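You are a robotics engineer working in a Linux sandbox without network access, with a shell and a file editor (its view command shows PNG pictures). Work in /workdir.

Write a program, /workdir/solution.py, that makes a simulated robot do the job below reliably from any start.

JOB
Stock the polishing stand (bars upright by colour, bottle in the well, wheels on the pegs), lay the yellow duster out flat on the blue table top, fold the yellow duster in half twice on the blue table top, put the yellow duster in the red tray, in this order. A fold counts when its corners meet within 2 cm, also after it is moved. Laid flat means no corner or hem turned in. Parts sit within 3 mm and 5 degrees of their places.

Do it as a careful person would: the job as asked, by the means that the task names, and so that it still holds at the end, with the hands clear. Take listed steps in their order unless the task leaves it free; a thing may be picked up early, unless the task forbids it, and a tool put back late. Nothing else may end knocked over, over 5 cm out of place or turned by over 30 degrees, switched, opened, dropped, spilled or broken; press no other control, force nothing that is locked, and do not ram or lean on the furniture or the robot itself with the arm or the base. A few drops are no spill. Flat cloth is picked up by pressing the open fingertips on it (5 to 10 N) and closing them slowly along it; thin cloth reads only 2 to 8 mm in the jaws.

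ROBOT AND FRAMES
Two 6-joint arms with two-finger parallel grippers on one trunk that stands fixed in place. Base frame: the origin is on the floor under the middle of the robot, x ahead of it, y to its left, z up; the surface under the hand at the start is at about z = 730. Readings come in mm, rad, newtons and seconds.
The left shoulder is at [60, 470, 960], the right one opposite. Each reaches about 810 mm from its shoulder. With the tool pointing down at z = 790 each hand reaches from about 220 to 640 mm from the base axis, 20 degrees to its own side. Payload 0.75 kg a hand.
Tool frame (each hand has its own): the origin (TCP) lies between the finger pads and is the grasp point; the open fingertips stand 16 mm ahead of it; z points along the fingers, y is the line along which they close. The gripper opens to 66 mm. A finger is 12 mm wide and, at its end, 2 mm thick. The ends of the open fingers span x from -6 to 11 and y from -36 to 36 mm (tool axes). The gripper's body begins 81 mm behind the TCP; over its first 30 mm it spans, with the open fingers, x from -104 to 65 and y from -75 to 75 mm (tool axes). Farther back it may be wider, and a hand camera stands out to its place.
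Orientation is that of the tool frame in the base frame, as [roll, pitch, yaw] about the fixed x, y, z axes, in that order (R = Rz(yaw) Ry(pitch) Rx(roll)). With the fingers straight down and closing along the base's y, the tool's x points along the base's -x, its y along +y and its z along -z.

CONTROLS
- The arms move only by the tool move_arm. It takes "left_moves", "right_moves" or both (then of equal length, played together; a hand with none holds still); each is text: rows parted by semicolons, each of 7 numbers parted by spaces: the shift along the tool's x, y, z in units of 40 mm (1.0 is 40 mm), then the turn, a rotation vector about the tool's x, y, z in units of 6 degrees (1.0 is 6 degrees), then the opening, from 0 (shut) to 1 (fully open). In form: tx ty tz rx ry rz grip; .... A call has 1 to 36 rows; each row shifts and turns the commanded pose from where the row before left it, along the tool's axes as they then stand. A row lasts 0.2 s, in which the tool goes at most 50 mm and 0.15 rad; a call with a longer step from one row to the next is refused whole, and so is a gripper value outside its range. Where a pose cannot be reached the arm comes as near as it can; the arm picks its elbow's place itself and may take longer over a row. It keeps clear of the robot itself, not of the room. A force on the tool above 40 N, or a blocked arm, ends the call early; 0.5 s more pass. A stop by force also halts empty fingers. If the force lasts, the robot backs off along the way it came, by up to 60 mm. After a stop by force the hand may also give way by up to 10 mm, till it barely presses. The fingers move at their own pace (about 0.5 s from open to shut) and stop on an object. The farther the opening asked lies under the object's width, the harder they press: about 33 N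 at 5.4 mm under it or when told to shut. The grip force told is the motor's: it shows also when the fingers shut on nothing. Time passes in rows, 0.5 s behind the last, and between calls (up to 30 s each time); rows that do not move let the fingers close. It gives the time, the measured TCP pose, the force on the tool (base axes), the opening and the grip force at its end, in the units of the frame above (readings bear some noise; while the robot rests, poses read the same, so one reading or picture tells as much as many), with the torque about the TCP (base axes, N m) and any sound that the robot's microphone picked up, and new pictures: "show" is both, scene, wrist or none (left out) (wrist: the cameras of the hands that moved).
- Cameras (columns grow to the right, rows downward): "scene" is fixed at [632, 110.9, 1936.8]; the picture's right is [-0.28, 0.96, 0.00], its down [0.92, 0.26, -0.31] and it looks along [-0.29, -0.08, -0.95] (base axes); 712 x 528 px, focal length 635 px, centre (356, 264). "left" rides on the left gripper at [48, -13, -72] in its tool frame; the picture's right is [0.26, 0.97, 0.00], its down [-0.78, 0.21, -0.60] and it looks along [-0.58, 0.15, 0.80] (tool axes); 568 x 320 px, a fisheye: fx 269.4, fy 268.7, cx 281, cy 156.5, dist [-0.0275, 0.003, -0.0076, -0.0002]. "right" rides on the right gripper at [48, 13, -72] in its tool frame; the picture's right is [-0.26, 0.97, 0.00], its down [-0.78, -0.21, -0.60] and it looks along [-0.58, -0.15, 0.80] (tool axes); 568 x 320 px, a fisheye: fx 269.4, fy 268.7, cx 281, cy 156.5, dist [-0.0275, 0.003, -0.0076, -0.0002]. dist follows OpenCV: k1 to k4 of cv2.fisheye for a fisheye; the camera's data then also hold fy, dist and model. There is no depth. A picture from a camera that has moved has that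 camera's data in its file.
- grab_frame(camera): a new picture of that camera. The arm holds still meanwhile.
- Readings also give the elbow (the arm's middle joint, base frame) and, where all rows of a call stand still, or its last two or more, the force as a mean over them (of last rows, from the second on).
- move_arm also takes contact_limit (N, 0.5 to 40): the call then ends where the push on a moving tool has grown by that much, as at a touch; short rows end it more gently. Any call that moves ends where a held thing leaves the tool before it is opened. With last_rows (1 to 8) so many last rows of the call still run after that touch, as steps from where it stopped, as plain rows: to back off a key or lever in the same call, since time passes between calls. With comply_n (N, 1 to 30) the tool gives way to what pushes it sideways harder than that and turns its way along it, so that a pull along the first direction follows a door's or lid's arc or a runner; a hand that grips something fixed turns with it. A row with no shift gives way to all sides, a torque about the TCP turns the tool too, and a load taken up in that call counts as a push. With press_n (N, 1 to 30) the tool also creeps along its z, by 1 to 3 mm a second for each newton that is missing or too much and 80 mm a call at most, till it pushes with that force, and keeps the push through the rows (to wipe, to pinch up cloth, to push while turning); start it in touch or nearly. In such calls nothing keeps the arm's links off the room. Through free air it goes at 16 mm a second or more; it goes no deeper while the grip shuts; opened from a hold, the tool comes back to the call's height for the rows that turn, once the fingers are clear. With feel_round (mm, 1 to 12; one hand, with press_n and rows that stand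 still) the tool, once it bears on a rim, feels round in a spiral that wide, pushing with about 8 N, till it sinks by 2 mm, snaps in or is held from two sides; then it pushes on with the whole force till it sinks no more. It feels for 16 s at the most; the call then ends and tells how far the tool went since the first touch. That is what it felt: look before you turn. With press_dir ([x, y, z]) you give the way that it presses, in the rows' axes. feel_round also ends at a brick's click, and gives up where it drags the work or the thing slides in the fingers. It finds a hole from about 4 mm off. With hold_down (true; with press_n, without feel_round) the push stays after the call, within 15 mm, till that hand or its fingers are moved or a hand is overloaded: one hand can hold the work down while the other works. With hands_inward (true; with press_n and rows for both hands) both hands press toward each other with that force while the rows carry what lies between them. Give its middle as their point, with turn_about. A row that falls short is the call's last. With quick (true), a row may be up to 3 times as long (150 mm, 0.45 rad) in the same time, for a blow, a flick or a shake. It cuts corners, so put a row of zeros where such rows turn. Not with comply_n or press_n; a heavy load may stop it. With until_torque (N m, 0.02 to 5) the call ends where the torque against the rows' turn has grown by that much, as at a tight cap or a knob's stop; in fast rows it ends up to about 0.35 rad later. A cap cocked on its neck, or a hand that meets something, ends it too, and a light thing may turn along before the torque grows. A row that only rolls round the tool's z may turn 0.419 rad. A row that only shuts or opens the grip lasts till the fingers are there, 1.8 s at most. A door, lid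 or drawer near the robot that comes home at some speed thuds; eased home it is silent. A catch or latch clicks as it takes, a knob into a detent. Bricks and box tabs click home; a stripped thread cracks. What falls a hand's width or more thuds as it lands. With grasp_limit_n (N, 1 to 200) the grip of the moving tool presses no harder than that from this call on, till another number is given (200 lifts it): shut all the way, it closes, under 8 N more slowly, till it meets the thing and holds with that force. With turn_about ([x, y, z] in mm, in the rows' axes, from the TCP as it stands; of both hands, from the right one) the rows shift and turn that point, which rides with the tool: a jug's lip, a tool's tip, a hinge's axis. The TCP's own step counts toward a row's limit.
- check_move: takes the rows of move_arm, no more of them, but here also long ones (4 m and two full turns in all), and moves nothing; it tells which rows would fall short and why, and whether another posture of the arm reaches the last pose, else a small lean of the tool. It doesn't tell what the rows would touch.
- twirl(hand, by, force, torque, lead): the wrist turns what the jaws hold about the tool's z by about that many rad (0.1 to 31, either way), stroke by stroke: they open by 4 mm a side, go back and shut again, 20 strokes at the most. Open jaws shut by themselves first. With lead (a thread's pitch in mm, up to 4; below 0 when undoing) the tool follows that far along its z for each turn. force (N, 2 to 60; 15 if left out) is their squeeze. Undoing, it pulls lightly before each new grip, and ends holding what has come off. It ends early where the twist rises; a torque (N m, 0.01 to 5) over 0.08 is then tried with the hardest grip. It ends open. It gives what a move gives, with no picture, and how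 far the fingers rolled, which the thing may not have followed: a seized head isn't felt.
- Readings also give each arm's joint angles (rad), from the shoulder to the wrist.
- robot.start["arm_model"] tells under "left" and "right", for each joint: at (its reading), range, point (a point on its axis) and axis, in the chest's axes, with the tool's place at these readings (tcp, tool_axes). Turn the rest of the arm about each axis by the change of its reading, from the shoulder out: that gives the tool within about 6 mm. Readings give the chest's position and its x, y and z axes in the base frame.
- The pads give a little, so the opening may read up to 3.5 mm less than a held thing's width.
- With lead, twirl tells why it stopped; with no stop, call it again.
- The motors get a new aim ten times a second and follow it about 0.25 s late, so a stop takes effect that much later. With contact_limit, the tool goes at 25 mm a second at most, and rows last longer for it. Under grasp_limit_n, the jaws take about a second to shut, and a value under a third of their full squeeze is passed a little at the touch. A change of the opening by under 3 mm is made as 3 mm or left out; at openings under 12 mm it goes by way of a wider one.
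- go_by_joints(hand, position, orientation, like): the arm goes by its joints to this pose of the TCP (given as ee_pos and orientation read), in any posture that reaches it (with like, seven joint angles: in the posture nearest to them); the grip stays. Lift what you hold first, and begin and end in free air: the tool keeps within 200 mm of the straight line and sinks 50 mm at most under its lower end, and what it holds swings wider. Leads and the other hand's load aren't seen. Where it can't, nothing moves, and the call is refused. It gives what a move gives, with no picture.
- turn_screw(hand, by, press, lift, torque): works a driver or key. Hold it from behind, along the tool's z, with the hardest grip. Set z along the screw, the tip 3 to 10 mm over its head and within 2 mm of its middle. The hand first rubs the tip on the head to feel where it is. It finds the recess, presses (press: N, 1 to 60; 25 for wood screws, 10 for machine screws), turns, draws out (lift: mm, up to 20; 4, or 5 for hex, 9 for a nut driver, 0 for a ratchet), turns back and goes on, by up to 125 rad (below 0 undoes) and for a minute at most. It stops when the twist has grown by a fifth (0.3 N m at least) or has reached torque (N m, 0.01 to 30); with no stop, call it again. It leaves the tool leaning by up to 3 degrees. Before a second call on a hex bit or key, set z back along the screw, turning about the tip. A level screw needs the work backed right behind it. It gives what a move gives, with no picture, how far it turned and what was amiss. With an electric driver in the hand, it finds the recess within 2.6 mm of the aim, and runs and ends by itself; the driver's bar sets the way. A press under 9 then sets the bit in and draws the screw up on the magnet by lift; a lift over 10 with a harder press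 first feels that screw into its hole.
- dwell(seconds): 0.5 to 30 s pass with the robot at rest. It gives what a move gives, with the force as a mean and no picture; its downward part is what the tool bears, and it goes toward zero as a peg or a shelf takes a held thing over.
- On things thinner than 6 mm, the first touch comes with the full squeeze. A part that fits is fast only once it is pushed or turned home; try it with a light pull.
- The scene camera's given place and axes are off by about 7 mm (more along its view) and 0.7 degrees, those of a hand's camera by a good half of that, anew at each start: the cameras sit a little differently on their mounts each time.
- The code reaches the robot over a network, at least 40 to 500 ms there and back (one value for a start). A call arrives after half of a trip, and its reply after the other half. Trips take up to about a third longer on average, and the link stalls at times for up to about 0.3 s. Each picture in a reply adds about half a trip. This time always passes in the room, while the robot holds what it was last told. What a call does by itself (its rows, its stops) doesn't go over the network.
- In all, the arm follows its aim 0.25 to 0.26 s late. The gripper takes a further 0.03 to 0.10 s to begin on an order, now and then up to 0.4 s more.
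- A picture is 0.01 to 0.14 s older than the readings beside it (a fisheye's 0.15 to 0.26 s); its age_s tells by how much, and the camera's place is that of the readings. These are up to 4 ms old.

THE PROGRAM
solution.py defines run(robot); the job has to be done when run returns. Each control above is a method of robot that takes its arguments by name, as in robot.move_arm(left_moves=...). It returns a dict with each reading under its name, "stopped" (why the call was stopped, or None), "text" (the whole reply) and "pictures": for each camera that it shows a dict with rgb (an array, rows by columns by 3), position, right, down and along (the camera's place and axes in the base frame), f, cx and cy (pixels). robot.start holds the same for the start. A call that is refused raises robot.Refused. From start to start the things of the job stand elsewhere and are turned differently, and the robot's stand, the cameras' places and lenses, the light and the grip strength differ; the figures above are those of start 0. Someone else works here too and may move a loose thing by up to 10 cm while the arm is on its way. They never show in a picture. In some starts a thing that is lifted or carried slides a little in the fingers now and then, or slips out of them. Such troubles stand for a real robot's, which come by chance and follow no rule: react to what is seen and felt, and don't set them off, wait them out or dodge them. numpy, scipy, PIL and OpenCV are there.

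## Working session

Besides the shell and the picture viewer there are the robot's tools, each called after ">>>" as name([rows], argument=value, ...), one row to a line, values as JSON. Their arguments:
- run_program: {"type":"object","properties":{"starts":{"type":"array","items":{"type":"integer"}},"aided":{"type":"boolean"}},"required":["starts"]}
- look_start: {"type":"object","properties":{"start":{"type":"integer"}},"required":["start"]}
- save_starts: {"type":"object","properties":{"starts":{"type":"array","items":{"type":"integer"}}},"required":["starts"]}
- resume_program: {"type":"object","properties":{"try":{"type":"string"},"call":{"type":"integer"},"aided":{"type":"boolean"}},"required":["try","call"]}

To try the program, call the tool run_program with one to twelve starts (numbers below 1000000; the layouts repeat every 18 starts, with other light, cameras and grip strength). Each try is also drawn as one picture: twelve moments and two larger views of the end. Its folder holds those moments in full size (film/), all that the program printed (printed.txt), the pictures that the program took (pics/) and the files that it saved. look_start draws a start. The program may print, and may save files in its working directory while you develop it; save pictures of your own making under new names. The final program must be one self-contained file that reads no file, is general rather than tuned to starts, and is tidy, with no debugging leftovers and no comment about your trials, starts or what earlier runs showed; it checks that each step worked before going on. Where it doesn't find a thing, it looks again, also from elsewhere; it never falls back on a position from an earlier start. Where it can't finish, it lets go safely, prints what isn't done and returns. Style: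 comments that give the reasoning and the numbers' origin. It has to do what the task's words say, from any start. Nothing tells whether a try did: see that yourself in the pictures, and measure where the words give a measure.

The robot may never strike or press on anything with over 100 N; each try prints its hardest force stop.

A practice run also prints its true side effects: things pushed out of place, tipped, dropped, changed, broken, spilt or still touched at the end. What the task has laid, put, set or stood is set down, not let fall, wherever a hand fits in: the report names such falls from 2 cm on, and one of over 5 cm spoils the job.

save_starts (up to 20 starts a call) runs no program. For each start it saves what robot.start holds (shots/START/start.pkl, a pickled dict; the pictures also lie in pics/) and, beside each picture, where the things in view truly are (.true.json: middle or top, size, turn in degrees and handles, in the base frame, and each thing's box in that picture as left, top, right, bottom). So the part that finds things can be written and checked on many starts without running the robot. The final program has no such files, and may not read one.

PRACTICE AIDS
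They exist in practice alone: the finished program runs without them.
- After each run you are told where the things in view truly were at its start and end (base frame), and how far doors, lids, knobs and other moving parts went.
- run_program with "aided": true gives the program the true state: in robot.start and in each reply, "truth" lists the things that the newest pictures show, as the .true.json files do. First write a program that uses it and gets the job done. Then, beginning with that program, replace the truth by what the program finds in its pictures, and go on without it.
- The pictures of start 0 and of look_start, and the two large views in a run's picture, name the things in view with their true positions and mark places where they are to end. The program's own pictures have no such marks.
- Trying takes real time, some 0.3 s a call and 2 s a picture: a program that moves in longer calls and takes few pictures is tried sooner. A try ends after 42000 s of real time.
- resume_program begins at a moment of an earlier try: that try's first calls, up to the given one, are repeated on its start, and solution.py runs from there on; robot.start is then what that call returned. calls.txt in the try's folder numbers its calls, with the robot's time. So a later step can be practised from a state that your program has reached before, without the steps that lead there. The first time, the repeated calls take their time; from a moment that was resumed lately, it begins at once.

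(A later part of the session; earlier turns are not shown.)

```bash
cd /workdir && python3 - <<'E'
s=open('dev/folds.py').read()
s=s.replace("path = [tips_at(r[:3], heading, lean, sign * r[3] / 1.5 * DEG) for r in rows]",
"path = [tips_at(r[:3], heading, r[4], sign * r[3] / 1.5 * DEG) for r in rows]")
s=s.replace("rows = paced([(*tips(arm), 1.5 * w.pitch), *((x, y, TABLE_Z + h, 1.5 * p) for x, y, h, p in stations)], speed)[1:]",
"rows = paced([(*tips(arm), 1.5 * w.pitch, w.lean), *((x, y, TABLE_Z + h, 1.5 * p, min(lean, 5 * DEG)) for x, y, h, p in stations)], speed)[1:]; w.lean = min(lean, 5 * DEG)")
s=s.replace("w.pitch = 0.\n","w.pitch = 0.; w.lean = lean\n")
open('dev/folds.py','w').write(s)
E
cd dev; python3 t50.py; cd ..; ./b.sh main_k5; cat dev/queue.txt; ls runs/101_start47/ck*
```

```text
   pinched both 2.50 2.50
[array([311.5, 193. , 835. ]), array([277.4, -75.8, 835. ])]
   pressed left [322.2 -77.  731.2] [ 0. -0. -0.] [-2.9 -2.3 -1.8] heading -5.91 lean 18.14
   tab 45.07 run [ 24.7 195.3] heading -6.41 lean 17.91
   path room 0.14 gap 39.10 low 59.73
   path room 0.14 gap 18.98 low 44.41
c = f1b(w, c); c = f2p(w, c); side_look(w, c)
runs/101_start47/ck210.pkl
runs/101_start47/ck211.pkl
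runs/101_start47/ck222.pkl
runs/101_start47/ck239.pkl
runs/101_start47/ck246.pkl
runs/101_start47/ck262.pkl
runs/101_start47/ck287.pkl
runs/101_start47/ck300.pkl
runs/101_start47/ck301.pkl
runs/101_start47/ck312.pkl
runs/101_start47/ck320.pkl
runs/101_start47/ck331.pkl
runs/101_start47/ck342.pkl
runs/101_start47/ck359.pkl
runs/101_start47/ck376.pkl
runs/101_start47/ck387.pkl
runs/101_start47/ck404.pkl
runs/101_start47/ck412.pkl
runs/101_start47/ck423.pkl
runs/101_start47/ck434.pkl
runs/101_start47/ck445.pkl
runs/101_start47/ck456.pkl
runs/101_start47/ck467.pkl
runs/101_start47/ck478.pkl
runs/101_start47/ck495.pkl
runs/101_start47/ck506.pkl
```

>>> resume_program(try="101_start47", call=246, aided=true)

```text
start 47: the program ran to its end; ended at 589 s after 41 calls; force stops 0; side effects: none; picture: runs/105_start47/film.png
truly, at the start (base frame, mm): compound bar middle [374.0, -143.0, 766.0], turned 156.0 degrees; compound bar middle [361.0, -228.0, 766.0], turned 18.0 degrees; compound bar middle [430.0, 13.0, 766.0], turned -6.0 degrees; felt wheel middle [282.0, 23.0, 739.0], turned -19.0 degrees; felt wheel middle [260.0, -155.0, 739.0], turned -120.0 degrees; felt wheel middle [264.0, -259.0, 739.0], turned 150.0 degrees; polish bottle middle [434.0, -336.0, 770.0], turned -125.0 degrees; yellow duster middle [459.0, 154.0, 748.0], its own corners [[475.0, 131.0, 731.0], [453.0, 34.0, 754.0], [429.0, 177.0, 804.0], [534.0, 258.0, 731.0]], 31% lying open; blue table top top [442.0, 130.0, 730.0], turned 90.0 degrees; red tray top [400.0, 425.0, 734.0], turned 90.0 degrees; red tray middle [400.0, 425.0, 742.0], turned -90.0 degrees
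truly, at the end (base frame, mm): compound bar middle [511.0, -92.0, 774.0], turned 90.0 degrees; compound bar middle [513.0, -152.0, 774.0], turned 90.0 degrees; compound bar middle [512.0, -211.0, 774.0], turned 92.0 degrees; felt wheel middle [451.0, -264.0, 747.0], turned -88.0 degrees; felt wheel middle [450.0, -95.0, 747.0], turned 28.0 degrees; felt wheel middle [450.0, -180.0, 747.0], turned 162.0 degrees; polish bottle middle [510.0, -281.0, 778.0], turned -87.0 degrees; yellow duster middle [359.0, 191.0, 736.0], its own corners [[431.0, 264.0, 731.0], [429.0, 250.0, 735.0], [420.0, 252.0, 731.0], [433.0, 253.0, 739.0]], 26% lying open; blue table top top [442.0, 130.0, 730.0], turned 90.0 degrees; red tray top [400.0, 425.0, 734.0], turned 90.0 degrees; brown spares box left lid wing middle [282.0, -635.0, 731.0], turned to 0.0 degrees (shut 90.0, open 0.0); brown spares box lid middle [378.0, -638.0, 731.0], turned to 0.0 degrees (shut 90.0, open 0.0); brown spares box left back ear middle [272.0, -745.0, 731.0], turned to 0.0 degrees (shut 90.0, open 0.0); brown spares box lid flap middle [378.0, -537.0, 731.0], turned to 0.0 degrees (shut 90.0, open 0.0); brown spares box back wall middle [378.0, -745.0, 731.0], turned to -0.0 degrees (shut 90.0, open 0.0); white tray middle [142.0, 732.0, 740.0], turned 0.0 degrees
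truly, parts that move: brown spares box left lid wing turns from 90 (shut) to 0 (open) degrees: 0 at the start, 0 to 0 on the way, 0 at the end; brown spares box left back ear turns from 90 (shut) to 0 (open) degrees: 0 at the start, 0 to 0 on the way, 0 at the end; brown spares box lid turns from 90 (shut) to 0 (open) degrees: 0 at the start, 0 to 0 on the way, 0 at the end; brown spares box back wall turns from 90 (shut) to 0 (open) degrees: -0 at the start, -0 to -0 on the way, -0 at the end; brown spares box lid flap turns from 90 (shut) to 0 (open) degrees: 0 at the start, 0 to 0 on the way, 0 at the end; brown spares box right lid wing turns from 90 (shut) to 0 (open) degrees: 0 at the start, 0 to 0 on the way, 0 at the end
```

```bash
cd /workdir; cut -c1-220 runs/105_start47/out.txt | grep -v CHECKP; python3 dev/raw.py 3 0.8 105_start47:all
```

```text
[0 0s 662w] resumed /workdir/runs/101_start47/ck246.pkl 0.77
[246 0s 662w] JOB c = f1b(w, c); c = f2p(w, c); side_look(w, c)
[247 0s 663w] = start [[140, -142, 6], [138, 150, 6], [-136, 150, 2], [-142, -121, 1]] top 16 GAP [] [288. 292.] short 10 fill 0.978 8 None
[251 505s 672w] pressed left [395.  232.4 732.9] [ 1.8 -0.9  3. ] [-4.4  3.3 11.5] heading -82.16 lean 0.00
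[255 514s 698w] pressed right [430.9 -37.  735.3] [0.2 2.3 5.3] [ 1.   1.  10.1] heading 97.84 lean 0.00
[256 523s 742w] pinched both 3.80 3.80
[263 546s 805w] = f1b [[72, -142, 7], [65, 146, 14], [59, 150, 1], [65, -139, 1]] top 15 GAP [(15, 7), (10, 8)] [149. 296.] short 6 fill 0.999 -5 None
[267 555s 818w] pressed left [339.1  -5.4 731.6] [0.3 0.1 0.4] [-5.8  9.6 10.4] heading -4.07 lean 2.29
[268 558s 835w] pinched left [341.3  24.5   2.8] [  1.7 -16.1  -0.7] 3.20
[268 558s 835w] tab 32.93 run [ 14.5 208.6] heading -4.14 lean 1.53
[270 558s 839w] held! CLOTH [[392, -35, 1], [428, 246, 13], [421, 250, 1], [378, -29, 1]] top 27.00 open 0.46
[270 558s 839w] path room 0.25 gap 66.34 low 77.71
[273 562s 868w] apex! CLOTH [[409, 90, 96], [428, 246, 13], [421, 250, 1], [390, 83, 71]] top 118.00 open 0.30
[273 562s 868w] path room 0.28 gap 22.12 low 47.12
[276 566s 894w] down! CLOTH [[424, 206, 36], [428, 248, 9], [420, 252, 1], [395, 182, 18]] top 56.00 open 0.24
[279 567s 902w] open! CLOTH [[426, 209, 41], [428, 248, 10], [420, 251, 1], [412, 180, 11]] top 53.00 open 0.24
[283 575s 915w] = f2p [[67, 76, 1], [66, 62, 5], [57, 63, 1], [70, 65, 9]] top 22 GAP [16 16] [149. 150.] short 11 fill 0.989 -4 None
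[283 575s 915w] side -135 -10 0.62 43.44
```

View /workdir/v/a.png

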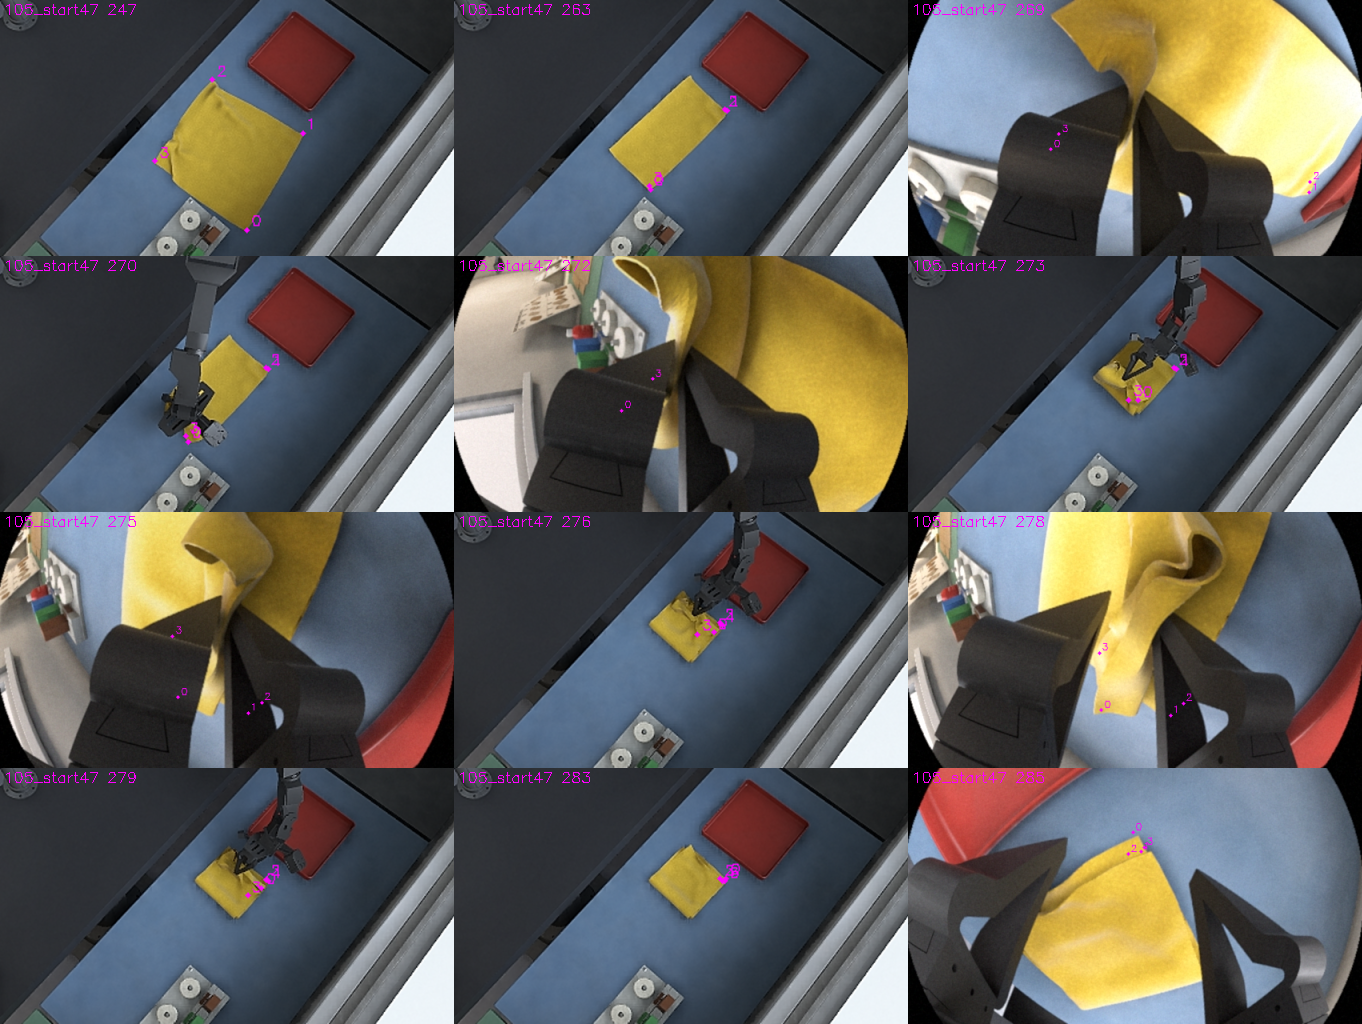

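```bash
cd /workdir
cat >> dev/folds.py <<'E'
def t5(w, cloth, mode, span=52., thick=4., aside=0., spy=False, rim=False):
    arm, (middle, ahead, size) = w.left, cloth.frame()
    out = {'A': -left_of(ahead), 'B': left_of(ahead), 'C': -ahead}[mode]
    edge, out = cloth.end(out, 146, middle, 60)
    w.straddle(arm, cloth.nearest(edge + aside * left_of(out)), -out, span, thick)
    if spy: w.look(arm); cloth_truth(w, 'held!')
    ways = [s * w.tray.R[:2, k] for s in (1, -1) for k in (0, 1)]; way = max(ways, key=lambda v: v @ out)
    here = tips(arm)[:2]; tab = max(30., size.mean() / 2 - (here - middle) @ out)
    end, heading = w.tray.p[:2] + (80 - tab) * way + aside * left_of(way), heading_of(arm.pose) + wrap(angle_of(way) - angle_of(out))
    note('tab', tab); hang = 146 - tab + 8
    if mode == 'B':
        w.carry(arm, [at(here, 45), at(here + 30 * out, 65), at(end - 50 * way, 60), at(end - 10 * way, 35), at(end, 20)], heading, 12)
    else:
        start = end - (hang + (110 if rim else 18)) * way
        w.carry(arm, [at(here - 20 * out, 55), at(here - 60 * out, hang + 20), at(here - 60 * out, hang + 50), at(start, hang + 50)], heading, 15)
        if spy: w.look(arm); cloth_truth(w, 'hang!')
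        lay = [(hang + 12, hang + 8), (hang - 10, 0.86 * hang), (0.68 * hang, 0.72 * hang), (0.45 * hang, 0.56 * hang), (0.2 * hang, 0.32 * hang + 4), (0, 18)]
        if rim: lay = [(hang + 90, hang + 15), (hang + 20, 0.85 * hang), (50, 60), (10, 33), (0, 18)]
        w.carry(arm, [at(end - step * way, height + 3) for step, height in lay], heading, 12)
    w.press(arm, PRESS, 10)
    if spy: w.look(arm); cloth_truth(w, 'down!')
    pin, level, widths = tips(arm) - np.r_[arm.width / 2 * way, 0], arm.pose.R, np.linspace(13, span - 7, 8)
    w.stroke(arm, [w.pinning(pin, level, way, width, 0.0) for width in widths], widths, PRESS)
    w.go(arm, hovering(arm.pose, FLIGHT), speed=15)
    w.release(); cloth = w.duster(11); report(w, 't5' + mode, cloth); return cloth
E
cat > dev/queue.txt <<'E'
c = f1b(w, c, gap=40); c = f2p(w, c, spy=False); c = t5(w, c, 'A', spy=True)
c = f1b(w, c, gap=40); c = f2p(w, c, spy=False); c = t5(w, c, 'C', spy=True)
c = f1b(w, c, gap=40); c = f2p(w, c, spy=False); c = t5(w, c, 'B', span=60, spy=True)
E
./b.sh main_k5; cat > dev/fk.sh <<'E'
#!/bin/sh
for r in "$@"; do for f in runs/${r}*/out.txt; do echo $f; grep -h -E '\] (= |JOB|held|hang|down|apex|open|pinched|LOST|STOP|tab|CARRY|path)|Error|Lost' $f | grep -v '= start' | cut -d']' -f2- | cut -c1-200; done; done
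E
```

```text
(no output)
```

>>> resume_program(try="101_start47", call=246)

```text
start 47: the program ran to its end; ended at 610 s after 47 calls; force stops 0; side effects: none; picture: runs/106_start47/film.png
truly, at the start (base frame, mm): compound bar middle [374.0, -143.0, 766.0], turned 156.0 degrees; compound bar middle [361.0, -228.0, 766.0], turned 18.0 degrees; compound bar middle [430.0, 13.0, 766.0], turned -6.0 degrees; felt wheel middle [282.0, 23.0, 739.0], turned -19.0 degrees; felt wheel middle [260.0, -155.0, 739.0], turned -120.0 degrees; felt wheel middle [264.0, -259.0, 739.0], turned 150.0 degrees; polish bottle middle [434.0, -336.0, 770.0], turned -125.0 degrees; yellow duster middle [459.0, 154.0, 748.0], its own corners [[475.0, 131.0, 731.0], [453.0, 34.0, 754.0], [429.0, 177.0, 804.0], [534.0, 258.0, 731.0]], 31% lying open; blue table top top [442.0, 130.0, 730.0], turned 90.0 degrees; red tray top [400.0, 425.0, 734.0], turned 90.0 degrees; red tray middle [400.0, 425.0, 742.0], turned -90.0 degrees
truly, at the end (base frame, mm): compound bar middle [511.0, -92.0, 774.0], turned 90.0 degrees; compound bar middle [513.0, -152.0, 774.0], turned 90.0 degrees; compound bar middle [512.0, -211.0, 774.0], turned 92.0 degrees; felt wheel middle [451.0, -264.0, 747.0], turned -88.0 degrees; felt wheel middle [450.0, -95.0, 747.0], turned 28.0 degrees; felt wheel middle [450.0, -180.0, 747.0], turned 162.0 degrees; polish bottle middle [510.0, -281.0, 778.0], turned -87.0 degrees; yellow duster middle [395.0, 414.0, 744.0], its own corners [[456.0, 503.0, 735.0], [459.0, 478.0, 736.0], [441.0, 472.0, 735.0], [444.0, 483.0, 740.0]], 24% lying open; blue table top top [442.0, 130.0, 730.0], turned 90.0 degrees; red tray top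 [400.0, 425.0, 734.0], turned 90.0 degrees; brown spares box left lid wing middle [282.0, -635.0, 731.0], turned to 0.0 degrees (shut 90.0, open 0.0); brown spares box lid middle [378.0, -638.0, 731.0], turned to 0.0 degrees (shut 90.0, open 0.0); brown spares box left back ear middle [272.0, -745.0, 731.0], turned to 0.0 degrees (shut 90.0, open 0.0); brown spares box lid flap middle [378.0, -537.0, 731.0], turned to 0.0 degrees (shut 90.0, open 0.0); brown spares box back wall middle [378.0, -745.0, 731.0], turned to -0.0 degrees (shut 90.0, open 0.0); white tray middle [142.0, 732.0, 740.0], turned 0.0 degrees
truly, parts that move: brown spares box left lid wing turns from 90 (shut) to 0 (open) degrees: 0 at the start, 0 to 0 on the way, 0 at the end; brown spares box lid turns from 90 (shut) to 0 (open) degrees: 0 at the start, 0 to 0 on the way, 0 at the end; brown spares box left back ear turns from 90 (shut) to 0 (open) degrees: 0 at the start, 0 to 0 on the way, 0 at the end; brown spares box lid flap turns from 90 (shut) to 0 (open) degrees: 0 at the start, 0 to 0 on the way, 0 at the end; brown spares box back wall turns from 90 (shut) to 0 (open) degrees: -0 at the start, -0 to -0 on the way, -0 at the end; brown spares box right lid wing turns from 90 (shut) to 0 (open) degrees: 0 at the start, 0 to 0 on the way, 0 at the end
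```

>>> resume_program(try="101_start47", call=246)

```text
start 47: the program ran to its end; ended at 610 s after 47 calls; force stops 0; side effects: none; picture: runs/107_start47/film.png
truly, at the start (base frame, mm): compound bar middle [374.0, -143.0, 766.0], turned 156.0 degrees; compound bar middle [361.0, -228.0, 766.0], turned 18.0 degrees; compound bar middle [430.0, 13.0, 766.0], turned -6.0 degrees; felt wheel middle [282.0, 23.0, 739.0], turned -19.0 degrees; felt wheel middle [260.0, -155.0, 739.0], turned -120.0 degrees; felt wheel middle [264.0, -259.0, 739.0], turned 150.0 degrees; polish bottle middle [434.0, -336.0, 770.0], turned -125.0 degrees; yellow duster middle [459.0, 154.0, 748.0], its own corners [[475.0, 131.0, 731.0], [453.0, 34.0, 754.0], [429.0, 177.0, 804.0], [534.0, 258.0, 731.0]], 31% lying open; blue table top top [442.0, 130.0, 730.0], turned 90.0 degrees; red tray top [400.0, 425.0, 734.0], turned 90.0 degrees; red tray middle [400.0, 425.0, 742.0], turned -90.0 degrees
truly, at the end (base frame, mm): compound bar middle [511.0, -92.0, 774.0], turned 90.0 degrees; compound bar middle [513.0, -152.0, 774.0], turned 90.0 degrees; compound bar middle [512.0, -211.0, 774.0], turned 92.0 degrees; felt wheel middle [451.0, -264.0, 747.0], turned -88.0 degrees; felt wheel middle [450.0, -95.0, 747.0], turned 28.0 degrees; felt wheel middle [450.0, -180.0, 747.0], turned 162.0 degrees; polish bottle middle [510.0, -281.0, 778.0], turned -87.0 degrees; yellow duster middle [405.0, 420.0, 744.0], its own corners [[470.0, 501.0, 735.0], [464.0, 492.0, 736.0], [420.0, 467.0, 735.0], [464.0, 481.0, 741.0]], 25% lying open; blue table top top [442.0, 130.0, 730.0], turned 90.0 degrees; red tray top [400.0, 425.0, 734.0], turned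 90.0 degrees; brown spares box left lid wing middle [282.0, -635.0, 731.0], turned to 0.0 degrees (shut 90.0, open 0.0); brown spares box lid middle [378.0, -638.0, 731.0], turned to 0.0 degrees (shut 90.0, open 0.0); brown spares box left back ear middle [272.0, -745.0, 731.0], turned to 0.0 degrees (shut 90.0, open 0.0); brown spares box lid flap middle [378.0, -537.0, 731.0], turned to 0.0 degrees (shut 90.0, open 0.0); brown spares box back wall middle [378.0, -745.0, 731.0], turned to -0.0 degrees (shut 90.0, open 0.0); white tray middle [142.0, 732.0, 740.0], turned 0.0 degrees
truly, parts that move: brown spares box left lid wing turns from 90 (shut) to 0 (open) degrees: 0 at the start, 0 to 0 on the way, 0 at the end; brown spares box lid turns from 90 (shut) to 0 (open) degrees: 0 at the start, 0 to 0 on the way, 0 at the end; brown spares box left back ear turns from 90 (shut) to 0 (open) degrees: 0 at the start, 0 to 0 on the way, 0 at the end; brown spares box lid flap turns from 90 (shut) to 0 (open) degrees: 0 at the start, 0 to 0 on the way, 0 at the end; brown spares box back wall turns from 90 (shut) to 0 (open) degrees: -0 at the start, -0 to -0 on the way, -0 at the end; brown spares box right lid wing turns from 90 (shut) to 0 (open) degrees: 0 at the start, 0 to 0 on the way, 0 at the end
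```

>>> resume_program(try="101_start47", call=246)

```text
start 47: the program ran to its end; ended at 600 s after 44 calls; force stops 0; side effects: none; picture: runs/108_start47/film.png
truly, at the start (base frame, mm): compound bar middle [374.0, -143.0, 766.0], turned 156.0 degrees; compound bar middle [361.0, -228.0, 766.0], turned 18.0 degrees; compound bar middle [430.0, 13.0, 766.0], turned -6.0 degrees; felt wheel middle [282.0, 23.0, 739.0], turned -19.0 degrees; felt wheel middle [260.0, -155.0, 739.0], turned -120.0 degrees; felt wheel middle [264.0, -259.0, 739.0], turned 150.0 degrees; polish bottle middle [434.0, -336.0, 770.0], turned -125.0 degrees; yellow duster middle [459.0, 154.0, 748.0], its own corners [[475.0, 131.0, 731.0], [453.0, 34.0, 754.0], [429.0, 177.0, 804.0], [534.0, 258.0, 731.0]], 31% lying open; blue table top top [442.0, 130.0, 730.0], turned 90.0 degrees; red tray top [400.0, 425.0, 734.0], turned 90.0 degrees; red tray middle [400.0, 425.0, 742.0], turned -90.0 degrees
truly, at the end (base frame, mm): compound bar middle [511.0, -92.0, 774.0], turned 90.0 degrees; compound bar middle [513.0, -152.0, 774.0], turned 90.0 degrees; compound bar middle [512.0, -211.0, 774.0], turned 92.0 degrees; felt wheel middle [451.0, -264.0, 747.0], turned -88.0 degrees; felt wheel middle [450.0, -95.0, 747.0], turned 28.0 degrees; felt wheel middle [450.0, -180.0, 747.0], turned 162.0 degrees; polish bottle middle [510.0, -281.0, 778.0], turned -87.0 degrees; yellow duster middle [399.0, 415.0, 739.0], its own corners [[466.0, 492.0, 740.0], [466.0, 483.0, 740.0], [457.0, 481.0, 735.0], [469.0, 484.0, 746.0]], 26% lying open; blue table top top [442.0, 130.0, 730.0], turned 90.0 degrees; red tray top [400.0, 425.0, 734.0], turned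 90.0 degrees; brown spares box left lid wing middle [282.0, -635.0, 731.0], turned to 0.0 degrees (shut 90.0, open 0.0); brown spares box lid middle [378.0, -638.0, 731.0], turned to 0.0 degrees (shut 90.0, open 0.0); brown spares box left back ear middle [272.0, -745.0, 731.0], turned to 0.0 degrees (shut 90.0, open 0.0); brown spares box lid flap middle [378.0, -537.0, 731.0], turned to 0.0 degrees (shut 90.0, open 0.0); brown spares box back wall middle [378.0, -745.0, 731.0], turned to -0.0 degrees (shut 90.0, open 0.0); white tray middle [142.0, 732.0, 740.0], turned 0.0 degrees
truly, parts that move: brown spares box left lid wing turns from 90 (shut) to 0 (open) degrees: 0 at the start, 0 to 0 on the way, 0 at the end; brown spares box lid turns from 90 (shut) to 0 (open) degrees: 0 at the start, 0 to 0 on the way, 0 at the end; brown spares box left back ear turns from 90 (shut) to 0 (open) degrees: 0 at the start, 0 to 0 on the way, 0 at the end; brown spares box lid flap turns from 90 (shut) to 0 (open) degrees: 0 at the start, 0 to 0 on the way, 0 at the end; brown spares box back wall turns from 90 (shut) to 0 (open) degrees: -0 at the start, -0 to -0 on the way, -0 at the end; brown spares box right lid wing turns from 90 (shut) to 0 (open) degrees: 0 at the start, 0 to 0 on the way, 0 at the end
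```

```bash
cd /workdir; sh dev/fk.sh 106 107 108
```

```text
runs/106_start47/out.txt
 JOB c = f1b(w, c, gap=40); c = f2p(w, c, spy=False); c = t5(w, c, 'A', spy=True)
 pinched both 4.10 3.80
 = f1b [[226, -126, 6], [160, 159, 6], [-107, 100, 2], [-53, -167, 1]] top 16 GAP [] [148. 295.] short 5 fill 0.999 -5 None
 pinched left [341.3  26.    2.6] [  2.1 -16.1  -0.8] 3.20
 tab 34.39 run [ 13.5 207.2] heading -3.69 lean 1.81
 path room 0.26 gap 66.47 low 77.55
 path room 0.26 gap 21.89 low 46.89
 = f2p [[224, -206, 6], [167, 81, 6], [-102, 30, 2], [-57, -238, 1]] top 16 GAP [] [148. 157.] short 17 fill 0.964 -3 None
 pinched left [356.3 159.4   4.9] [  1.9 -12.   -0.8] 3.20
 held! CLOTH [[570, -24, 6], [527, 265, 6], [256, 227, 2], [288, -43, 1]] top 16.00 open 0.95
 tab 32.25
 hang! CLOTH [[570, -24, 6], [527, 265, 6], [256, 227, 2], [288, -43, 1]] top 16.00 open 0.95
 down! CLOTH [[570, -24, 6], [527, 265, 6], [256, 227, 2], [288, -43, 1]] top 16.00 open 0.95
 = t5A [[145, -452, 6], [119, -161, 6], [-154, -183, 2], [-138, -454, 1]] top 16 GAP [] [136. 148.] short 23 fill 0.953 3 None
runs/107_start47/out.txt
 JOB c = f1b(w, c, gap=40); c = f2p(w, c, spy=False); c = t5(w, c, 'C', spy=True)
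 pinched both 3.80 3.20
 = f1b [[236, -117, 6], [157, 165, 6], [-107, 94, 2], [-42, -170, 1]] top 16 GAP [] [148. 298.] short 6 fill 0.998 -7 None
 pinched left [332.3  26.9   2.4] [  1.4 -17.3  -0.6] 2.90
 tab 31.04 run [ 23.4 209.7] heading -6.84 lean 1.56
 path room 0.27 gap 74.20 low 77.69
 path room 0.33 gap 22.36 low 47.10
 = f2p [[234, -189, 6], [162, 94, 6], [-104, 29, 2], [-45, -236, 1]] top 16 GAP [] [150. 148.] short 9 fill 0.995 -6 None
 pinched left [326.2 189.9   4.5] [-2.4 -6.9 -1.3] 3.20
 held! CLOTH [[570, -24, 6], [527, 265, 6], [256, 227, 2], [288, -43, 1]] top 16.00 open 0.95
 tab 42.61
 hang! CLOTH [[570, -24, 6], [527, 265, 6], [256, 227, 2], [288, -43, 1]] top 16.00 open 0.95
 down! CLOTH [[570, -24, 6], [527, 265, 6], [256, 227, 2], [288, -43, 1]] top 16.00 open 0.95
 = t5C [[174, -438, 6], [123, -151, 6], [-147, -197, 2], [-107, -466, 1]] top 16 GAP [] [138. 149.] short 19 fill 0.997 -2 None
runs/108_start47/out.txt
 JOB c = f1b(w, c, gap=40); c = f2p(w, c, spy=False); c = t5(w, c, 'B', span=60, spy=True)
 pinched both 4.10 2.00
 = f1b [[235, -116, 6], [157, 166, 6], [-107, 95, 2], [-42, -169, 1]] top 16 GAP [] [148. 297.] short 6 fill 0.998 -7 None
 pinched left [333.1  26.2   2.5] [  1.2 -16.5  -0.6] 3.20
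 tab 32.46 run [ 22.8 208.3] heading -7.13 lean 1.65
 path room 0.27 gap 74.32 low 77.64
 path room 0.34 gap 22.37 low 47.03
 = f2p [[229, -198, 6], [164, 87, 6], [-103, 29, 2], [-51, -238, 1]] top 16 GAP [] [149. 149.] short 8 fill 0.997 -4 None
 pinched left [358.9 211.3   5.6] [ 4.8  4.1 -1.6] 5.20
 held! CLOTH [[570, -24, 6], [527, 265, 6], [256, 227, 2], [288, -43, 1]] top 16.00 open 0.95
 tab 49.09
 down! CLOTH [[570, -24, 6], [527, 265, 6], [256, 227, 2], [288, -43, 1]] top 16.00 open 0.95
 = t5B [[167, -440, 6], [125, -150, 6], [-146, -187, 2], [-115, -457, 1]] top 16 GAP [] [147. 145.] short 5 fill 0.998 0 None
```

```bash
cd /workdir
cat dev/seq.py; python3 dev/seq.py 101 | cut -c1-330
```

```text
"""seq.py run: the spreading moves with the area after each"""
import sys,glob,re
for d in sorted(glob.glob('/workdir/runs/%s_*'%sys.argv[1]),key=lambda d:int(d.split('start')[-1])):
    out=[];t=open(d+'/out.txt').read()
    for l in t.split('\n'):
        m=re.search(r'RECT \[.*?\] +\[.*?\] ([\d.]+)',l)
        if m: out.append('%d'%round(100*(float(m.group(1))/292)**2))
        m=re.search(r'DOING (\S+)',l)
        if m: out.append(m.group(1)[-1])
        if '] LOST' in l: out.append('!')
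        if '] FLAT' in l: out.append(' FLAT')
    print(d.split('start')[-1],''.join(out))
36 29T55W69W99I99 FLAT
37 29T43W71L91F101 FLAT29T40T41W54T45T43T35R35W45T36W!36W94I93F97I97 FLAT!47T48T
38 31T!33T59T36T32T32T40W47F!47F62I63L95I96 FLAT!95L93F64I65W85I85F46I46W88I
39 30T76F71R71W56T59T55T39T40R44W!44T!44T35T52T39T38T34T30T40T32T25T39T
40 29T60L100I101 FLAT30T58W!57W!58T54W55R57W58T33T57T33T52T49W69W94I93L89I89O
41 30T40T56W100 FLAT
42 24T44W66W68W69W67W66W65F58W74L76F!77L74L74F99T38T35T61T34T50T42W74F
43 30T54T40T33T55T41W46T59T48W65W69W84L!85L97 FLAT
44 29T51R46T46W63T35T52W93F49I49L95L93F57L96 FLAT!95L94F55L98I98 FLAT!
45 32T45T39T52R42T53T50R45W!48T31T47T42T34T38T42T!43W73L!70T43W66W!67W!67W
46 26T44T39T45W37T53T53W65R65W60T39W!39W59W91I93F76L96 FLAT!39T52W52L!35T56T
47 29T62W97I96 FLAT28T25R26T26T37W!37W55T59W67R67T60T41T40T38T43T35W55T41T
```

```bash
cd /workdir && grep -n -E 'FLAT|LOST|SLIDE|STOP' runs/101_start44/out.txt runs/101_start38/out.txt | cut -c1-200; cat > dev/t52.py <<'E'
from dry import *
import sys
for run,n in [a.split(':') for a in sys.argv[1:]]:
    w=restore('/workdir/runs/%s/ck%s.pkl'%(run,n)); cloth=cloth_in(load('/workdir/runs/%s/v%s.pkl'%(run,n)))
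    middle, ahead, _ = cloth.frame(); corners = cloth.quad()
    right, left = (corners[np.argsort(side * corners @ left_of(ahead))[:2]].mean(0) for side in (1, -1))
    across = unit(left - right); centre, width = cloth.chord((left + right) / 2, across, 24)
    print(run,'bed',w.bed,'lane',w.lane,'middle',middle,'yaw',angle_of(ahead)/DEG)
    a=w.right; spot=centre-(width/2-8)*across; print(spot)
    for flip in (0,np.pi):
      for lean in range(0,49,6):
        p=tips_at(at(spot,0),angle_of(across)+flip,lean*DEG*(1 if flip==0 else -1)); print(flip>0,lean,'%.2f %.2f'%(a.room(p),a.room(hovering(p,75))),'%.0f'%w.obstacles().clearance(p(hand_points(46))),end=' | ')
      print()
E
cd dev; python3 t52.py 101_start44:$(grep FLAT ../runs/101_start44/out.txt | head -1 | cut -c2-4)
```

```text
runs/101_start44/out.txt:35:[78 146s 165w] STOP stopped in row 6 (right hand): the held thing left the tool; the comma
runs/101_start44/out.txt:56:[119 220s 274w] SLIDE 13.70 [491.3 184. ] [358.1 177.8]
runs/101_start44/out.txt:163:[287 745s 1428w] FLAT
runs/101_start44/out.txt:164:[287 745s 1429w] SLIDE -3.97 [430.9 175.5] [409.5 173. ]
runs/101_start44/out.txt:166:[293 758s 1445w] LOST fold_across ['fold_across']
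runs/101_start44/out.txt:212:[359 958s 1996w] FLAT
runs/101_start44/out.txt:213:[359 958s 1996w] SLIDE -1.05 [438.1 174.8] [409.5 173. ]
runs/101_start44/out.txt:215:[365 971s 2023w] LOST fold_across ['fold_across']
runs/101_start38/out.txt:62:[130 252s 272w] STOP stopped in row 3 (right hand): it sank and bears again, or is held fro
runs/101_start38/out.txt:79:[158 300s 319w] STOP stopped in row 3 (right hand): it sank and bears again, or is held fro
runs/101_start38/out.txt:112:[197 380s 412w] LOST T! ['<lambda>', 'trail', 'lay_trail', 'carry', 'bear', 'check_hold']
runs/101_start38/out.txt:163:[283 657s 979w] LOST T!TTTTTWF! ['<lambda>', 'lay_forward', 'take_hem', 'pinch_both', 'pinch', 'check_hold']
runs/101_start38/out.txt:199:[338 825s 1252w] FLAT
runs/101_start38/out.txt:202:[347 848s 1295w] STOP stopped in row 6 (left hand): the held thing left the tool; the comman
runs/101_start38/out.txt:204:[347 848s 1295w] LOST fold_across ['fold_across', 'pinch_both', 'check_hold']
101_start44 bed [414.5 181. ] lane (np.float64(1.0355469528892627), np.float64(371.32242164878215)) middle [422.8 176.1] yaw 3.9680026203982064
[432.4  41.4]
False 0 -0.27 -0.27 5 | False 6 -0.27 -0.27 -3 | False 12 -0.13 0.09 -9 | False 18 0.00 0.22 -8 | False 24 0.07 0.30 -8 | False 30 0.11 0.35 -9 | False 36 0.13 0.39 -8 | False 42 0.14 0.42 -9 | False 48 0.13 0.43 -8 | 
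True 0 -0.27 -0.27 25 | True 6 -0.27 -0.27 17 | True 12 -0.08 0.12 9 | True 18 0.02 0.24 3 | True 24 0.08 0.31 -1 | True 30 0.12 0.36 -3 | True 36 0.14 0.40 -3 | True 42 0.14 0.42 -6 | True 48 0.13 0.43 -9 | 
```

```bash
cd /workdir && cat src/50_stock.py
```

```text
# ---------------------------------------------------------------- stocking the stand

SYMMETRIES = {"bar": [np.eye(3), np.diag([-1, -1, 1]), np.diag([1, -1, -1]), np.diag([-1, 1, -1])],
              "bottle": [rot_z(k * 15 * DEG) for k in range(24)]}
SYMMETRIES["wheel"] = SYMMETRIES["bottle"]
# N. The plastic bottle gets a light grip; a wheel needs a firm one, or the peg's top tips it in the jaws.
SQUEEZE = {"bar": 28.0, "bottle": 20.0, "wheel": 40.0}


class Grip:
    """A way to hold a kind of part: `tool` is the tool's pose in the part's frame."""

    def __init__(self, kind, heading, lean):
        # The fingers cross the part's axis at `cross` and end `beyond` it: high on a bar and clear of
        # the rack, on the bottle's straight side, and with 3 mm to spare under them on a wheel.
        cross, beyond = {"bar": (23.0, 12.0), "bottle": (2.0, 12.0), "wheel": (1.5, 5.5)}[kind]
        if lean < -40 * DEG:
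            beyond = 5.0                # these grips are for a fallen part, which lies low
        R = hand_turn(heading, lean)
        self.tool = Pose(cross * UP + R @ (-TIP_X, 0, beyond - TIP), R)
        self.width = np.ptp(SHAPES[kind] @ R[:, 1])
        self.opening = min(FULL_OPEN, self.width + 16)
        self.square = abs(np.sin(2 * heading)) < 0.1


# Leaning forward lengthens the reach. A fallen part is stood up by leaning from +42 to -48 degrees.
LEANS = np.radians([0, 8, 16, 24, 31, 37, 42, 46, 50, -12, -24, -36, -48, -90])
# Where a bar's faces can't be got at, it is taken across a diagonal and moved into the open.
DIAGONAL = np.arctan2(11, 17)
GRIPS = {kind: [Grip(kind, heading, lean) for lean in LEANS for heading in headings]
         for kind, headings in (("bar", (0, np.pi / 2, DIAGONAL, -DIAGONAL)), ("bottle", [0]), ("wheel", [0]))}


def hovering(tool, height):
    """The tool drawn back along the fingers till their tips are so high over the table."""
    tips = tool((TIP_X, 0, TIP))[2] - TABLE_Z
    return tool.backed(max(0.0, height - tips) / -tool.R[2, 2])


class Seat:
    """A part's place. `rim` is how far over it the part meets the pocket, well or peg."""

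    def __init__(self, colour, pose, rim=0.0):
        self.colour, self.pose, self.rim = colour, pose, rim


class Stocker(Pilot):

    def tag_colours(self):
        """The colour of each pocket's tag."""
        order = max(itertools.permutations(range(3)), key=lambda order: self.tag_votes[range(3), order].sum())
        return [BAR_COLOURS[k] for k in order]

    def seats(self):
        """Bars, bottle, wheels. The far seats come first, so that no filled one is in the hand's way."""
        def seat(colour, xy, top):
            return Seat(colour, self.stand * Pose((*xy, PLATE_TOP - SHAPES[KINDS[colour]][:, 2].min())), top - PLATE_TOP)

        def far_first(seats):
            return sorted(seats, key=lambda seat: -norm(seat.pose.p - self.right.shoulder))

        return (far_first([seat(colour, pocket, RACK_TOP) for colour, pocket in zip(self.tag_colours(), POCKETS)])
                + [seat("red", WELL, RACK_TOP)] + far_first([seat("grey", peg, PEG_TOP) for peg in PEGS]))

    def merit(self, arm, tool, opening, underside, columns):
        """How well a hand fits at a pose, and the gap that it leaves to other things; None if it can't be there."""
        if abs(tool.R[2, 1]) > 0.2 or tool.R[2, 2] > -0.55 or arm.room(tool) < 0:
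            return None
        hover = hovering(tool, FLIGHT)
        room = min(arm.room(pose) for pose in (tool, hover, tool.raised(FLIGHT)))
        points = hand_points(opening)
        if room < 0 or tool(points)[:, 2].min() < underside + 2 or tool(HAND_BODY)[:, 2].min() < underside + 12:
            return None
        gap = min(columns.clearance(pose(points)) for pose in (tool, tool.toward(hover, 0.5), hover))
        q = arm.solve(tool)
        lean = np.arccos(min(1.0, -tool.R[2, 2]))
        return min(gap, 14) + 30 * min(room, 0.2) - 7 * lean - 2 * abs(q[3]) - 1.5 * abs(q[5]), gap

    def holds(self, part, pose, spare, least, among=None):
        """For each arm and grip, or for those `among`, the best tool pose at a part's pose, with a gap of at least `least`."""
        columns, best = self.obstacles(part), {}
        underside = pose(SHAPES[part.kind])[:, 2].min()
        for (arm, grip), turn in itertools.product(among or itertools.product(self.arms, GRIPS[part.kind]), SYMMETRIES[part.kind]):
            tool = pose * Pose(R=turn) * grip.tool
            merit = self.merit(arm, tool, min(grip.width + spare, FULL_OPEN), underside, columns)
            if merit and merit[1] >= least and merit[0] > best.get((arm, grip), (-99,))[0]:
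                best[arm, grip] = merit[0], tool
        return best

    def free_spots(self, part):
        """Places on the table where a part can be set down to be taken anew, the roomiest nearby first."""
        columns, spots = self.obstacles(part), []
        for x, y in itertools.product(range(-190, 120, 40), range(-440, 200, 40)):
            spot = self.table((x, y, 0))
            gap = min(columns.clearance(spot[None]), norm(self.heap - spot).min(initial=999))
            if gap > 55 and not self.on_stand(spot, 45) and norm(spot - self.tray.p) > TRAY_HALF:
                spots.append((min(gap, 110) - 0.08 * norm(spot - part.pose.p), spot[:2]))
        return [spot for _, spot in sorted(spots, key=lambda pair: -pair[0])[:30]]

    def plan(self, part, seat):
        """The next carry on the way to the seat: arm, grip, the tool's pose at both ends, and the goal."""
        def carry(picks, puts, goal):
            common = [key for key in picks if key in puts and (key[1].square or goal is not seat)]
            if common:
                key = max(common, key=lambda key: picks[key][0] + puts[key][0] + 30 * key[1].square)
                return (*key, picks[key][1], puts[key][1], goal)
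            return None

        for least in (7.0, 2.0):
            picks, finals = self.holds(part, part.pose, 16, least), self.holds(part, seat.pose, 8, least)
            if carry(picks, finals, seat):
                return carry(picks, finals, seat)
            # No one grip suits both ends: go by way of a free spot, turning the part or standing it up.
            yaws = self.stand.yaw + np.radians((0, 90, 45, 135) if part.kind == "bar" else [0])
            spots = self.free_spots(part) if picks and finals else []
            for spot, yaw in itertools.product(spots, yaws):
                stop = Seat(part.colour, resting(part.kind, *spot, yaw))
                first = carry(picks, self.holds(part, stop.pose, 16, 10.0, picks), stop)
                if first and carry(self.holds(part, stop.pose, 16, 10.0, finals), finals, seat):
                    return first
            for spot in [] if part.upright else spots:
                standing = self.holds(part, resting(part.kind, *spot), 16, 10.0)
                for yaw in np.radians(range(0, 360, 45)) if standing else ():
                    stop = Seat(part.colour, Pose(at(spot, part.pose.p[2] - TABLE_Z), rot_z(yaw) @ part.pose.R))
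                    first = carry(picks, self.holds(part, stop.pose, 16, 10.0, picks), stop)
                    if first and carry(self.holds(part, stop.pose, 16, 10.0, standing), standing, stop):
                        return first
        return None

    def inspect(self, spot):
        """Look at a spot of the table with the nearer hand's camera."""
        arm = min(self.arms, key=lambda arm: norm(arm.shoulder - spot))
        for yaw, lean in ((0, 0), (0, 25), (70, 0), (-70, 0), (130, 0), (-130, 0)):
            pose = self.viewpoint(arm, spot, np.arctan2(*(spot - arm.shoulder)[1::-1]) + yaw * DEG, lean * DEG, 200)
            if pose:
                self.park(self.other(arm))
                self.fly(arm, pose, opening=FULL_OPEN)
                self.notice(self.look(arm))
                return

    def search(self, colour):
        """Look for loose parts of a colour: from above, then with the hands out of the way, then with them."""
        def found():
            return [part for part in self.loose if part.colour == colour]

        self.notice(self.look())
        if not found():
            self.park()
            self.notice(self.look())
        for y, x in itertools.product(range(-400, 401, 160), (-150, 60)):
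            if not found():
                self.inspect(self.table((x, y, 0)))
        for part in found():
            if not part.upright:        # so may one look that stands at the picture's rim
                self.inspect(part.pose.p)
        return found()

    def pick(self, arm, part, grip, tool):
        """Take a part. Returns it as last seen, or None if it isn't where the plan had it or isn't gripped."""
        self.park(self.other(arm))
        top = part.points[:, 2].max() - TABLE_Z
        self.fly(arm, hovering(tool, FLIGHT + 10), opening=FULL_OPEN)
        for height in (top + 14, 0):
            view = self.look(arm)
            near = [new for new in (self.notice(view) if height else []) if new.colour == part.colour
                    and norm(new.pose.p - part.pose.p) < 15]
            seen = near[0] if near else tracked(view, part)
            turns = [rotvec(seen.pose.R @ turn @ part.pose.R.T) for turn in SYMMETRIES[part.kind]] if seen else [UP]
            turn = min(turns, key=norm) * (part.kind == "bar" or not part.upright)
            self.loose = [other for other in self.loose if other is not part and other is not seen] + [seen] * bool(seen)
            if not seen or norm(turn) > 15 * DEG:
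                note("pick: not seen or turned", part.colour, turn)
                self.go(arm, hovering(tool, FLIGHT + 10))
                return None
            note("pick: seen", part.colour, seen.match, seen.pose.p - part.pose.p, turn[2] / DEG)
            turn = rot_z(turn[2])
            tool, part = Pose(seen.pose.p + turn @ (tool.p - part.pose.p), turn @ tool.R), seen
            if height:
                self.go(arm, hovering(tool, height), speed=15, opening=grip.opening)
        self.go(arm, tool.backed(8), speed=10)
        self.go(arm, tool, speed=5)
        self.hold_still({arm: 0}, 2, grasp_limit_n=SQUEEZE[part.kind])
        note("pick: shut", arm.width, grip.width, arm.pose.p - tool.p)
        if not (-7 if grip.square else -25) < arm.width - grip.width < 2.5:
            self.hold_still({arm: grip.opening})
            self.go(arm, hovering(tool, FLIGHT + 10), speed=15)
            return None
        return part

    def held_pose(self, view, part, held):
        """Where the part sits in the tool frame, given where it last sat; None if the picture doesn't tell.

        Between the jaws it can slide along the tool's x and z, and turn about y.
        """
        view, hand, shape = copy.copy(view), view.arm.pose, COLOURED[part.kind]
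        view.clear = view.clear.copy()
        for colour, (_, y) in zip(self.tag_colours(), POCKETS):
            if colour == part.colour:   # the tag would pass for a piece of the bar
                view.cover(self.stand(box_points(*TAG_X, y - TAG_HALF, y + TAG_HALF, RACK_TOP, RACK_TOP)), 6)

        def slid(start):
            return lambda v: hand * Pose(v[:3], rot(v[3:])) * start

        def spread(mm, degrees):
            return mm, 0.7, mm, 0.7 * DEG, degrees * DEG, 0.7 * DEG

        down = -hand.R[2] * (1, 0, 1)
        starts = [Pose(slide * down + (x, 0, 0), rot_y(turn * DEG)) * held for slide, x, turn in
                  ((0, 0, 0), (5, 0, 0), (11, 0, 0), (3, 5, 0), (0, -5, 0), (-7, 0, 0), (18, 0, 0), (26, 0, 0), (2, 0, 10), (2, 0, -10))]
        near = grown(view.silhouette(hand(held(SHAPES[part.kind]))), 50) & view.clear
        outlines = [Outline(view, blob) for blob, _ in itertools.islice(patches(view, part.colour, near), int(part.kind != "wheel"))]
        starts[1:1] = [hand.inv() * outline.fit(shape, slid(held), spread(10, 15)) for outline in outlines]
        best, score = None, 0.35
        for start in starts:
            pose, share = sharpened(view, part.kind, slid(start), spread(3, 2), (7, 4, 2, 2))
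            # Edges of the background can fit a pose as well, so a larger change has to fit better.
            sits = hand.inv() * pose
            share -= min(0.15, norm(sits.p - held.p) / 80 + norm(rotvec(sits.R @ held.R.T)) / 2)
            if share > score and all(outline.match(pose(shape)) > 0.7 for outline in outlines):
                best, score = sits, share
            if score > 0.7:
                break
        note("held", score, best and (best.p - held.p, rotvec(best.R @ held.R.T) / DEG))
        return best

    def stand_shift(self, view, hidden):
        """What carries the stand from its calibrated place to where this picture has it."""
        for body in [hidden] + [part.points for part in self.seated + self.loose]:
            view.cover(body, 4)
        guess = self.seen_from(view, "stand")
        x, hits, sought = fit_edges(view, STAND_EDGES, lambda x: guess.moved(x[:3], x[3:]),
                                    [2.0] * 3 + [0.3 * DEG] * 3, (6, 4, 2, 2))
        note("stand shift", hits, sought, x[:3], x[3:] / DEG)
        if hits < max(25, 0.5 * sought):
            return Pose()
        return view.pose * guess.moved(x[:3], x[3:]).inv() * self.stand.inv()

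    def lower(self, arm, tool, rim):
        """Take the held part down to where the tool is at `tool`. True if it gets there."""
        def over():
            return arm.pose.p[2] - tool.p[2]

        def aside():
            return norm((arm.pose.p - tool.p)[:2])

        # Each call starts from the measured pose, so short steps take out the joints' lag. They all
        # go down: after a step up the shoulder would stick while the wrist swings the part outward.
        self.go(arm, tool.raised(rim + 15), speed=10)
        while over() > rim + 4.5 and arm.width > 10:
            before = over()
            if self.play({arm: [tool.raised(before - 4.0)]}) or (over() > before - 0.3 and arm.force[2] > 20):
                return False
        note("entry", arm.pose.p - tool.raised(rim).p)
        if aside() > 5 or arm.width < 10:
            return False
        self.press(arm, 4, over())
        if over() > rim - 6 > 0 and aside() < 4 and arm.width > 10:
            self.hold_still({arm: 0}, 3, press_n=5, press_dir=list(arm.aim_R.T @ -UP), feel_round=4)
            note("felt", arm.pose.p - tool.p)
        if 2.5 < over() < max(rim - 6, 10) and arm.width > 10:
            self.press(arm, 10, over())
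        note("down", arm.pose.p - tool.p)
        return over() < max(5.0, 0.3 * rim) and aside() < 6 and arm.width > 10

    def refuge(self, arm, part, held):
        """A place to set the held part down: upright in a free spot, else back where it came from."""
        columns = self.obstacles()
        for spot, yaw in itertools.product(self.free_spots(part), np.radians(range(0, 360, 30))):
            pose = resting(part.kind, *spot, yaw)
            merit = self.merit(arm, pose * held.inv(), FULL_OPEN, TABLE_Z, columns)
            if merit and merit[1] > 5 and arm.room(pose * held.inv()) > 0.05:
                return Seat(part.colour, pose)
        return Seat(part.colour, part.pose)

    def put(self, arm, part, grip, tool, seat):
        """Carry the part just gripped to a seat and leave it there. False if it has to be found anew."""
        held, aim = grip.tool.inv(), tool * grip.tool.inv()
        shape = SHAPES[part.kind]
        held = Pose(arm.pose.inv()(part.pose.p) * (1, 0, 1), held.R)
        self.loose = [other for other in self.loose if other is not part]
        # Straight up, unless something stands so close that the part is better drawn out along the fingers.
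        here, columns = arm.pose, self.obstacles()
        gaps = [columns.clearance(pose(held(shape))) for pose in (here.raised(30), here.backed(30))]
        self.go(arm, here.raised(FLIGHT) if gaps[0] > min(8.0, gaps[1]) else here.backed(FLIGHT), speed=20)
        for tries_left in range(5, -1, -1):
            # A part that has turned in the jaws may have put its seat out of reach.
            if tries_left == 1 or arm.room(aim * held.inv()) < -0.04:
                seat = self.refuge(arm, part, held)
                aim = seat.pose
            # From back along the fingers the camera has both the part and the stand in view.
            tool = aim * held.inv()
            if arm.width > 10:
                self.fly(arm, tool.backed((seat.rim + 32) / -tool.R[2, 2]), held(shape))
            if arm.width < 10:
                note("dropped")
                self.hold_still({arm: FULL_OPEN})
                self.park(arm)
                return False
            view = self.look(arm)
            held = self.held_pose(view, part, held) or held
            shift = self.stand_shift(view, arm.pose(held(shape))) if seat.rim else Pose()
            tool = shift * aim * held.inv()
            if tries_left and arm.room(aim * held.inv()) < -0.04:
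                continue
            self.go(arm, Pose(at(tool.p, arm.pose.p[2] - TABLE_Z), tool.R), speed=15)
            if self.lower(arm, tool, seat.rim) or not tries_left:
                break
            self.go(arm, tool.raised(seat.rim + 32), speed=10)
        self.hold_still({arm: min(FULL_OPEN, grip.width + (8 if seat.rim else 16))}, 2)
        self.go(arm, hovering(tool, aim(shape)[:, 2].max() - TABLE_Z + 20), speed=10)
        self.go(arm, hovering(tool, FLIGHT + 10), opening=FULL_OPEN)
        placed = Part(part.colour, aim)
        if seat.rim and tracked(self.look(arm), Part(part.colour, shift * aim)):
            self.seated.append(placed)
            return True
        if not seat.rim:
            self.loose.append(placed)
        return False

    def fill(self, seat):
        for _ in range(10):
            plans = [(part, self.plan(part, seat)) for part in self.search(seat.colour)]
            plans = [(part, plan) for part, plan in plans if plan]
            if not plans:
                continue
            part, (arm, grip, pick, put, goal) = max(plans, key=lambda pair: pair[1][4] is seat)
            note("PLAN", part.colour, part.pose.p, arm.name, "lean", np.arccos(-pick.R[2, 2]) / DEG, "width", grip.width, "direct", goal is seat)
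            part = self.pick(arm, part, grip, pick)
            if part and self.put(arm, part, grip, put, goal):
                return
        raise Failed("a %s is not in the stand" % KINDS[seat.colour])

    def empty_seats(self):
        return [seat for seat in self.seats() if all(norm(part.pose.p - seat.pose.p) > 10 for part in self.seated)]

    def check_stand(self):
        """Forget the seated parts that no close picture shows at their places."""
        missing = self.seated
        for yaw, lean in ((0, 0), (50, 10), (-45, 0), (25, 30), (80, 25), (10, -20)):
            pose = self.viewpoint(self.right, self.stand.p, yaw * DEG, lean * DEG, 170)
            if missing and pose:
                self.fly(self.right, pose, opening=FULL_OPEN)
                view = self.look(self.right)
                missing = [part for part in missing if not tracked(view, part)]
        note("STAND MISSING", [part.colour for part in missing])
        self.seated = [part for part in self.seated if part not in missing]

    def stock(self):
        """Fill the empty seats, and make sure that all parts sit in the end."""
        for _ in range(3):
            for seat in self.empty_seats():
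                self.fill(seat)
            self.check_stand()
            self.park()
            if not self.empty_seats():
                return
        raise Failed("not all parts sit in the stand")
```

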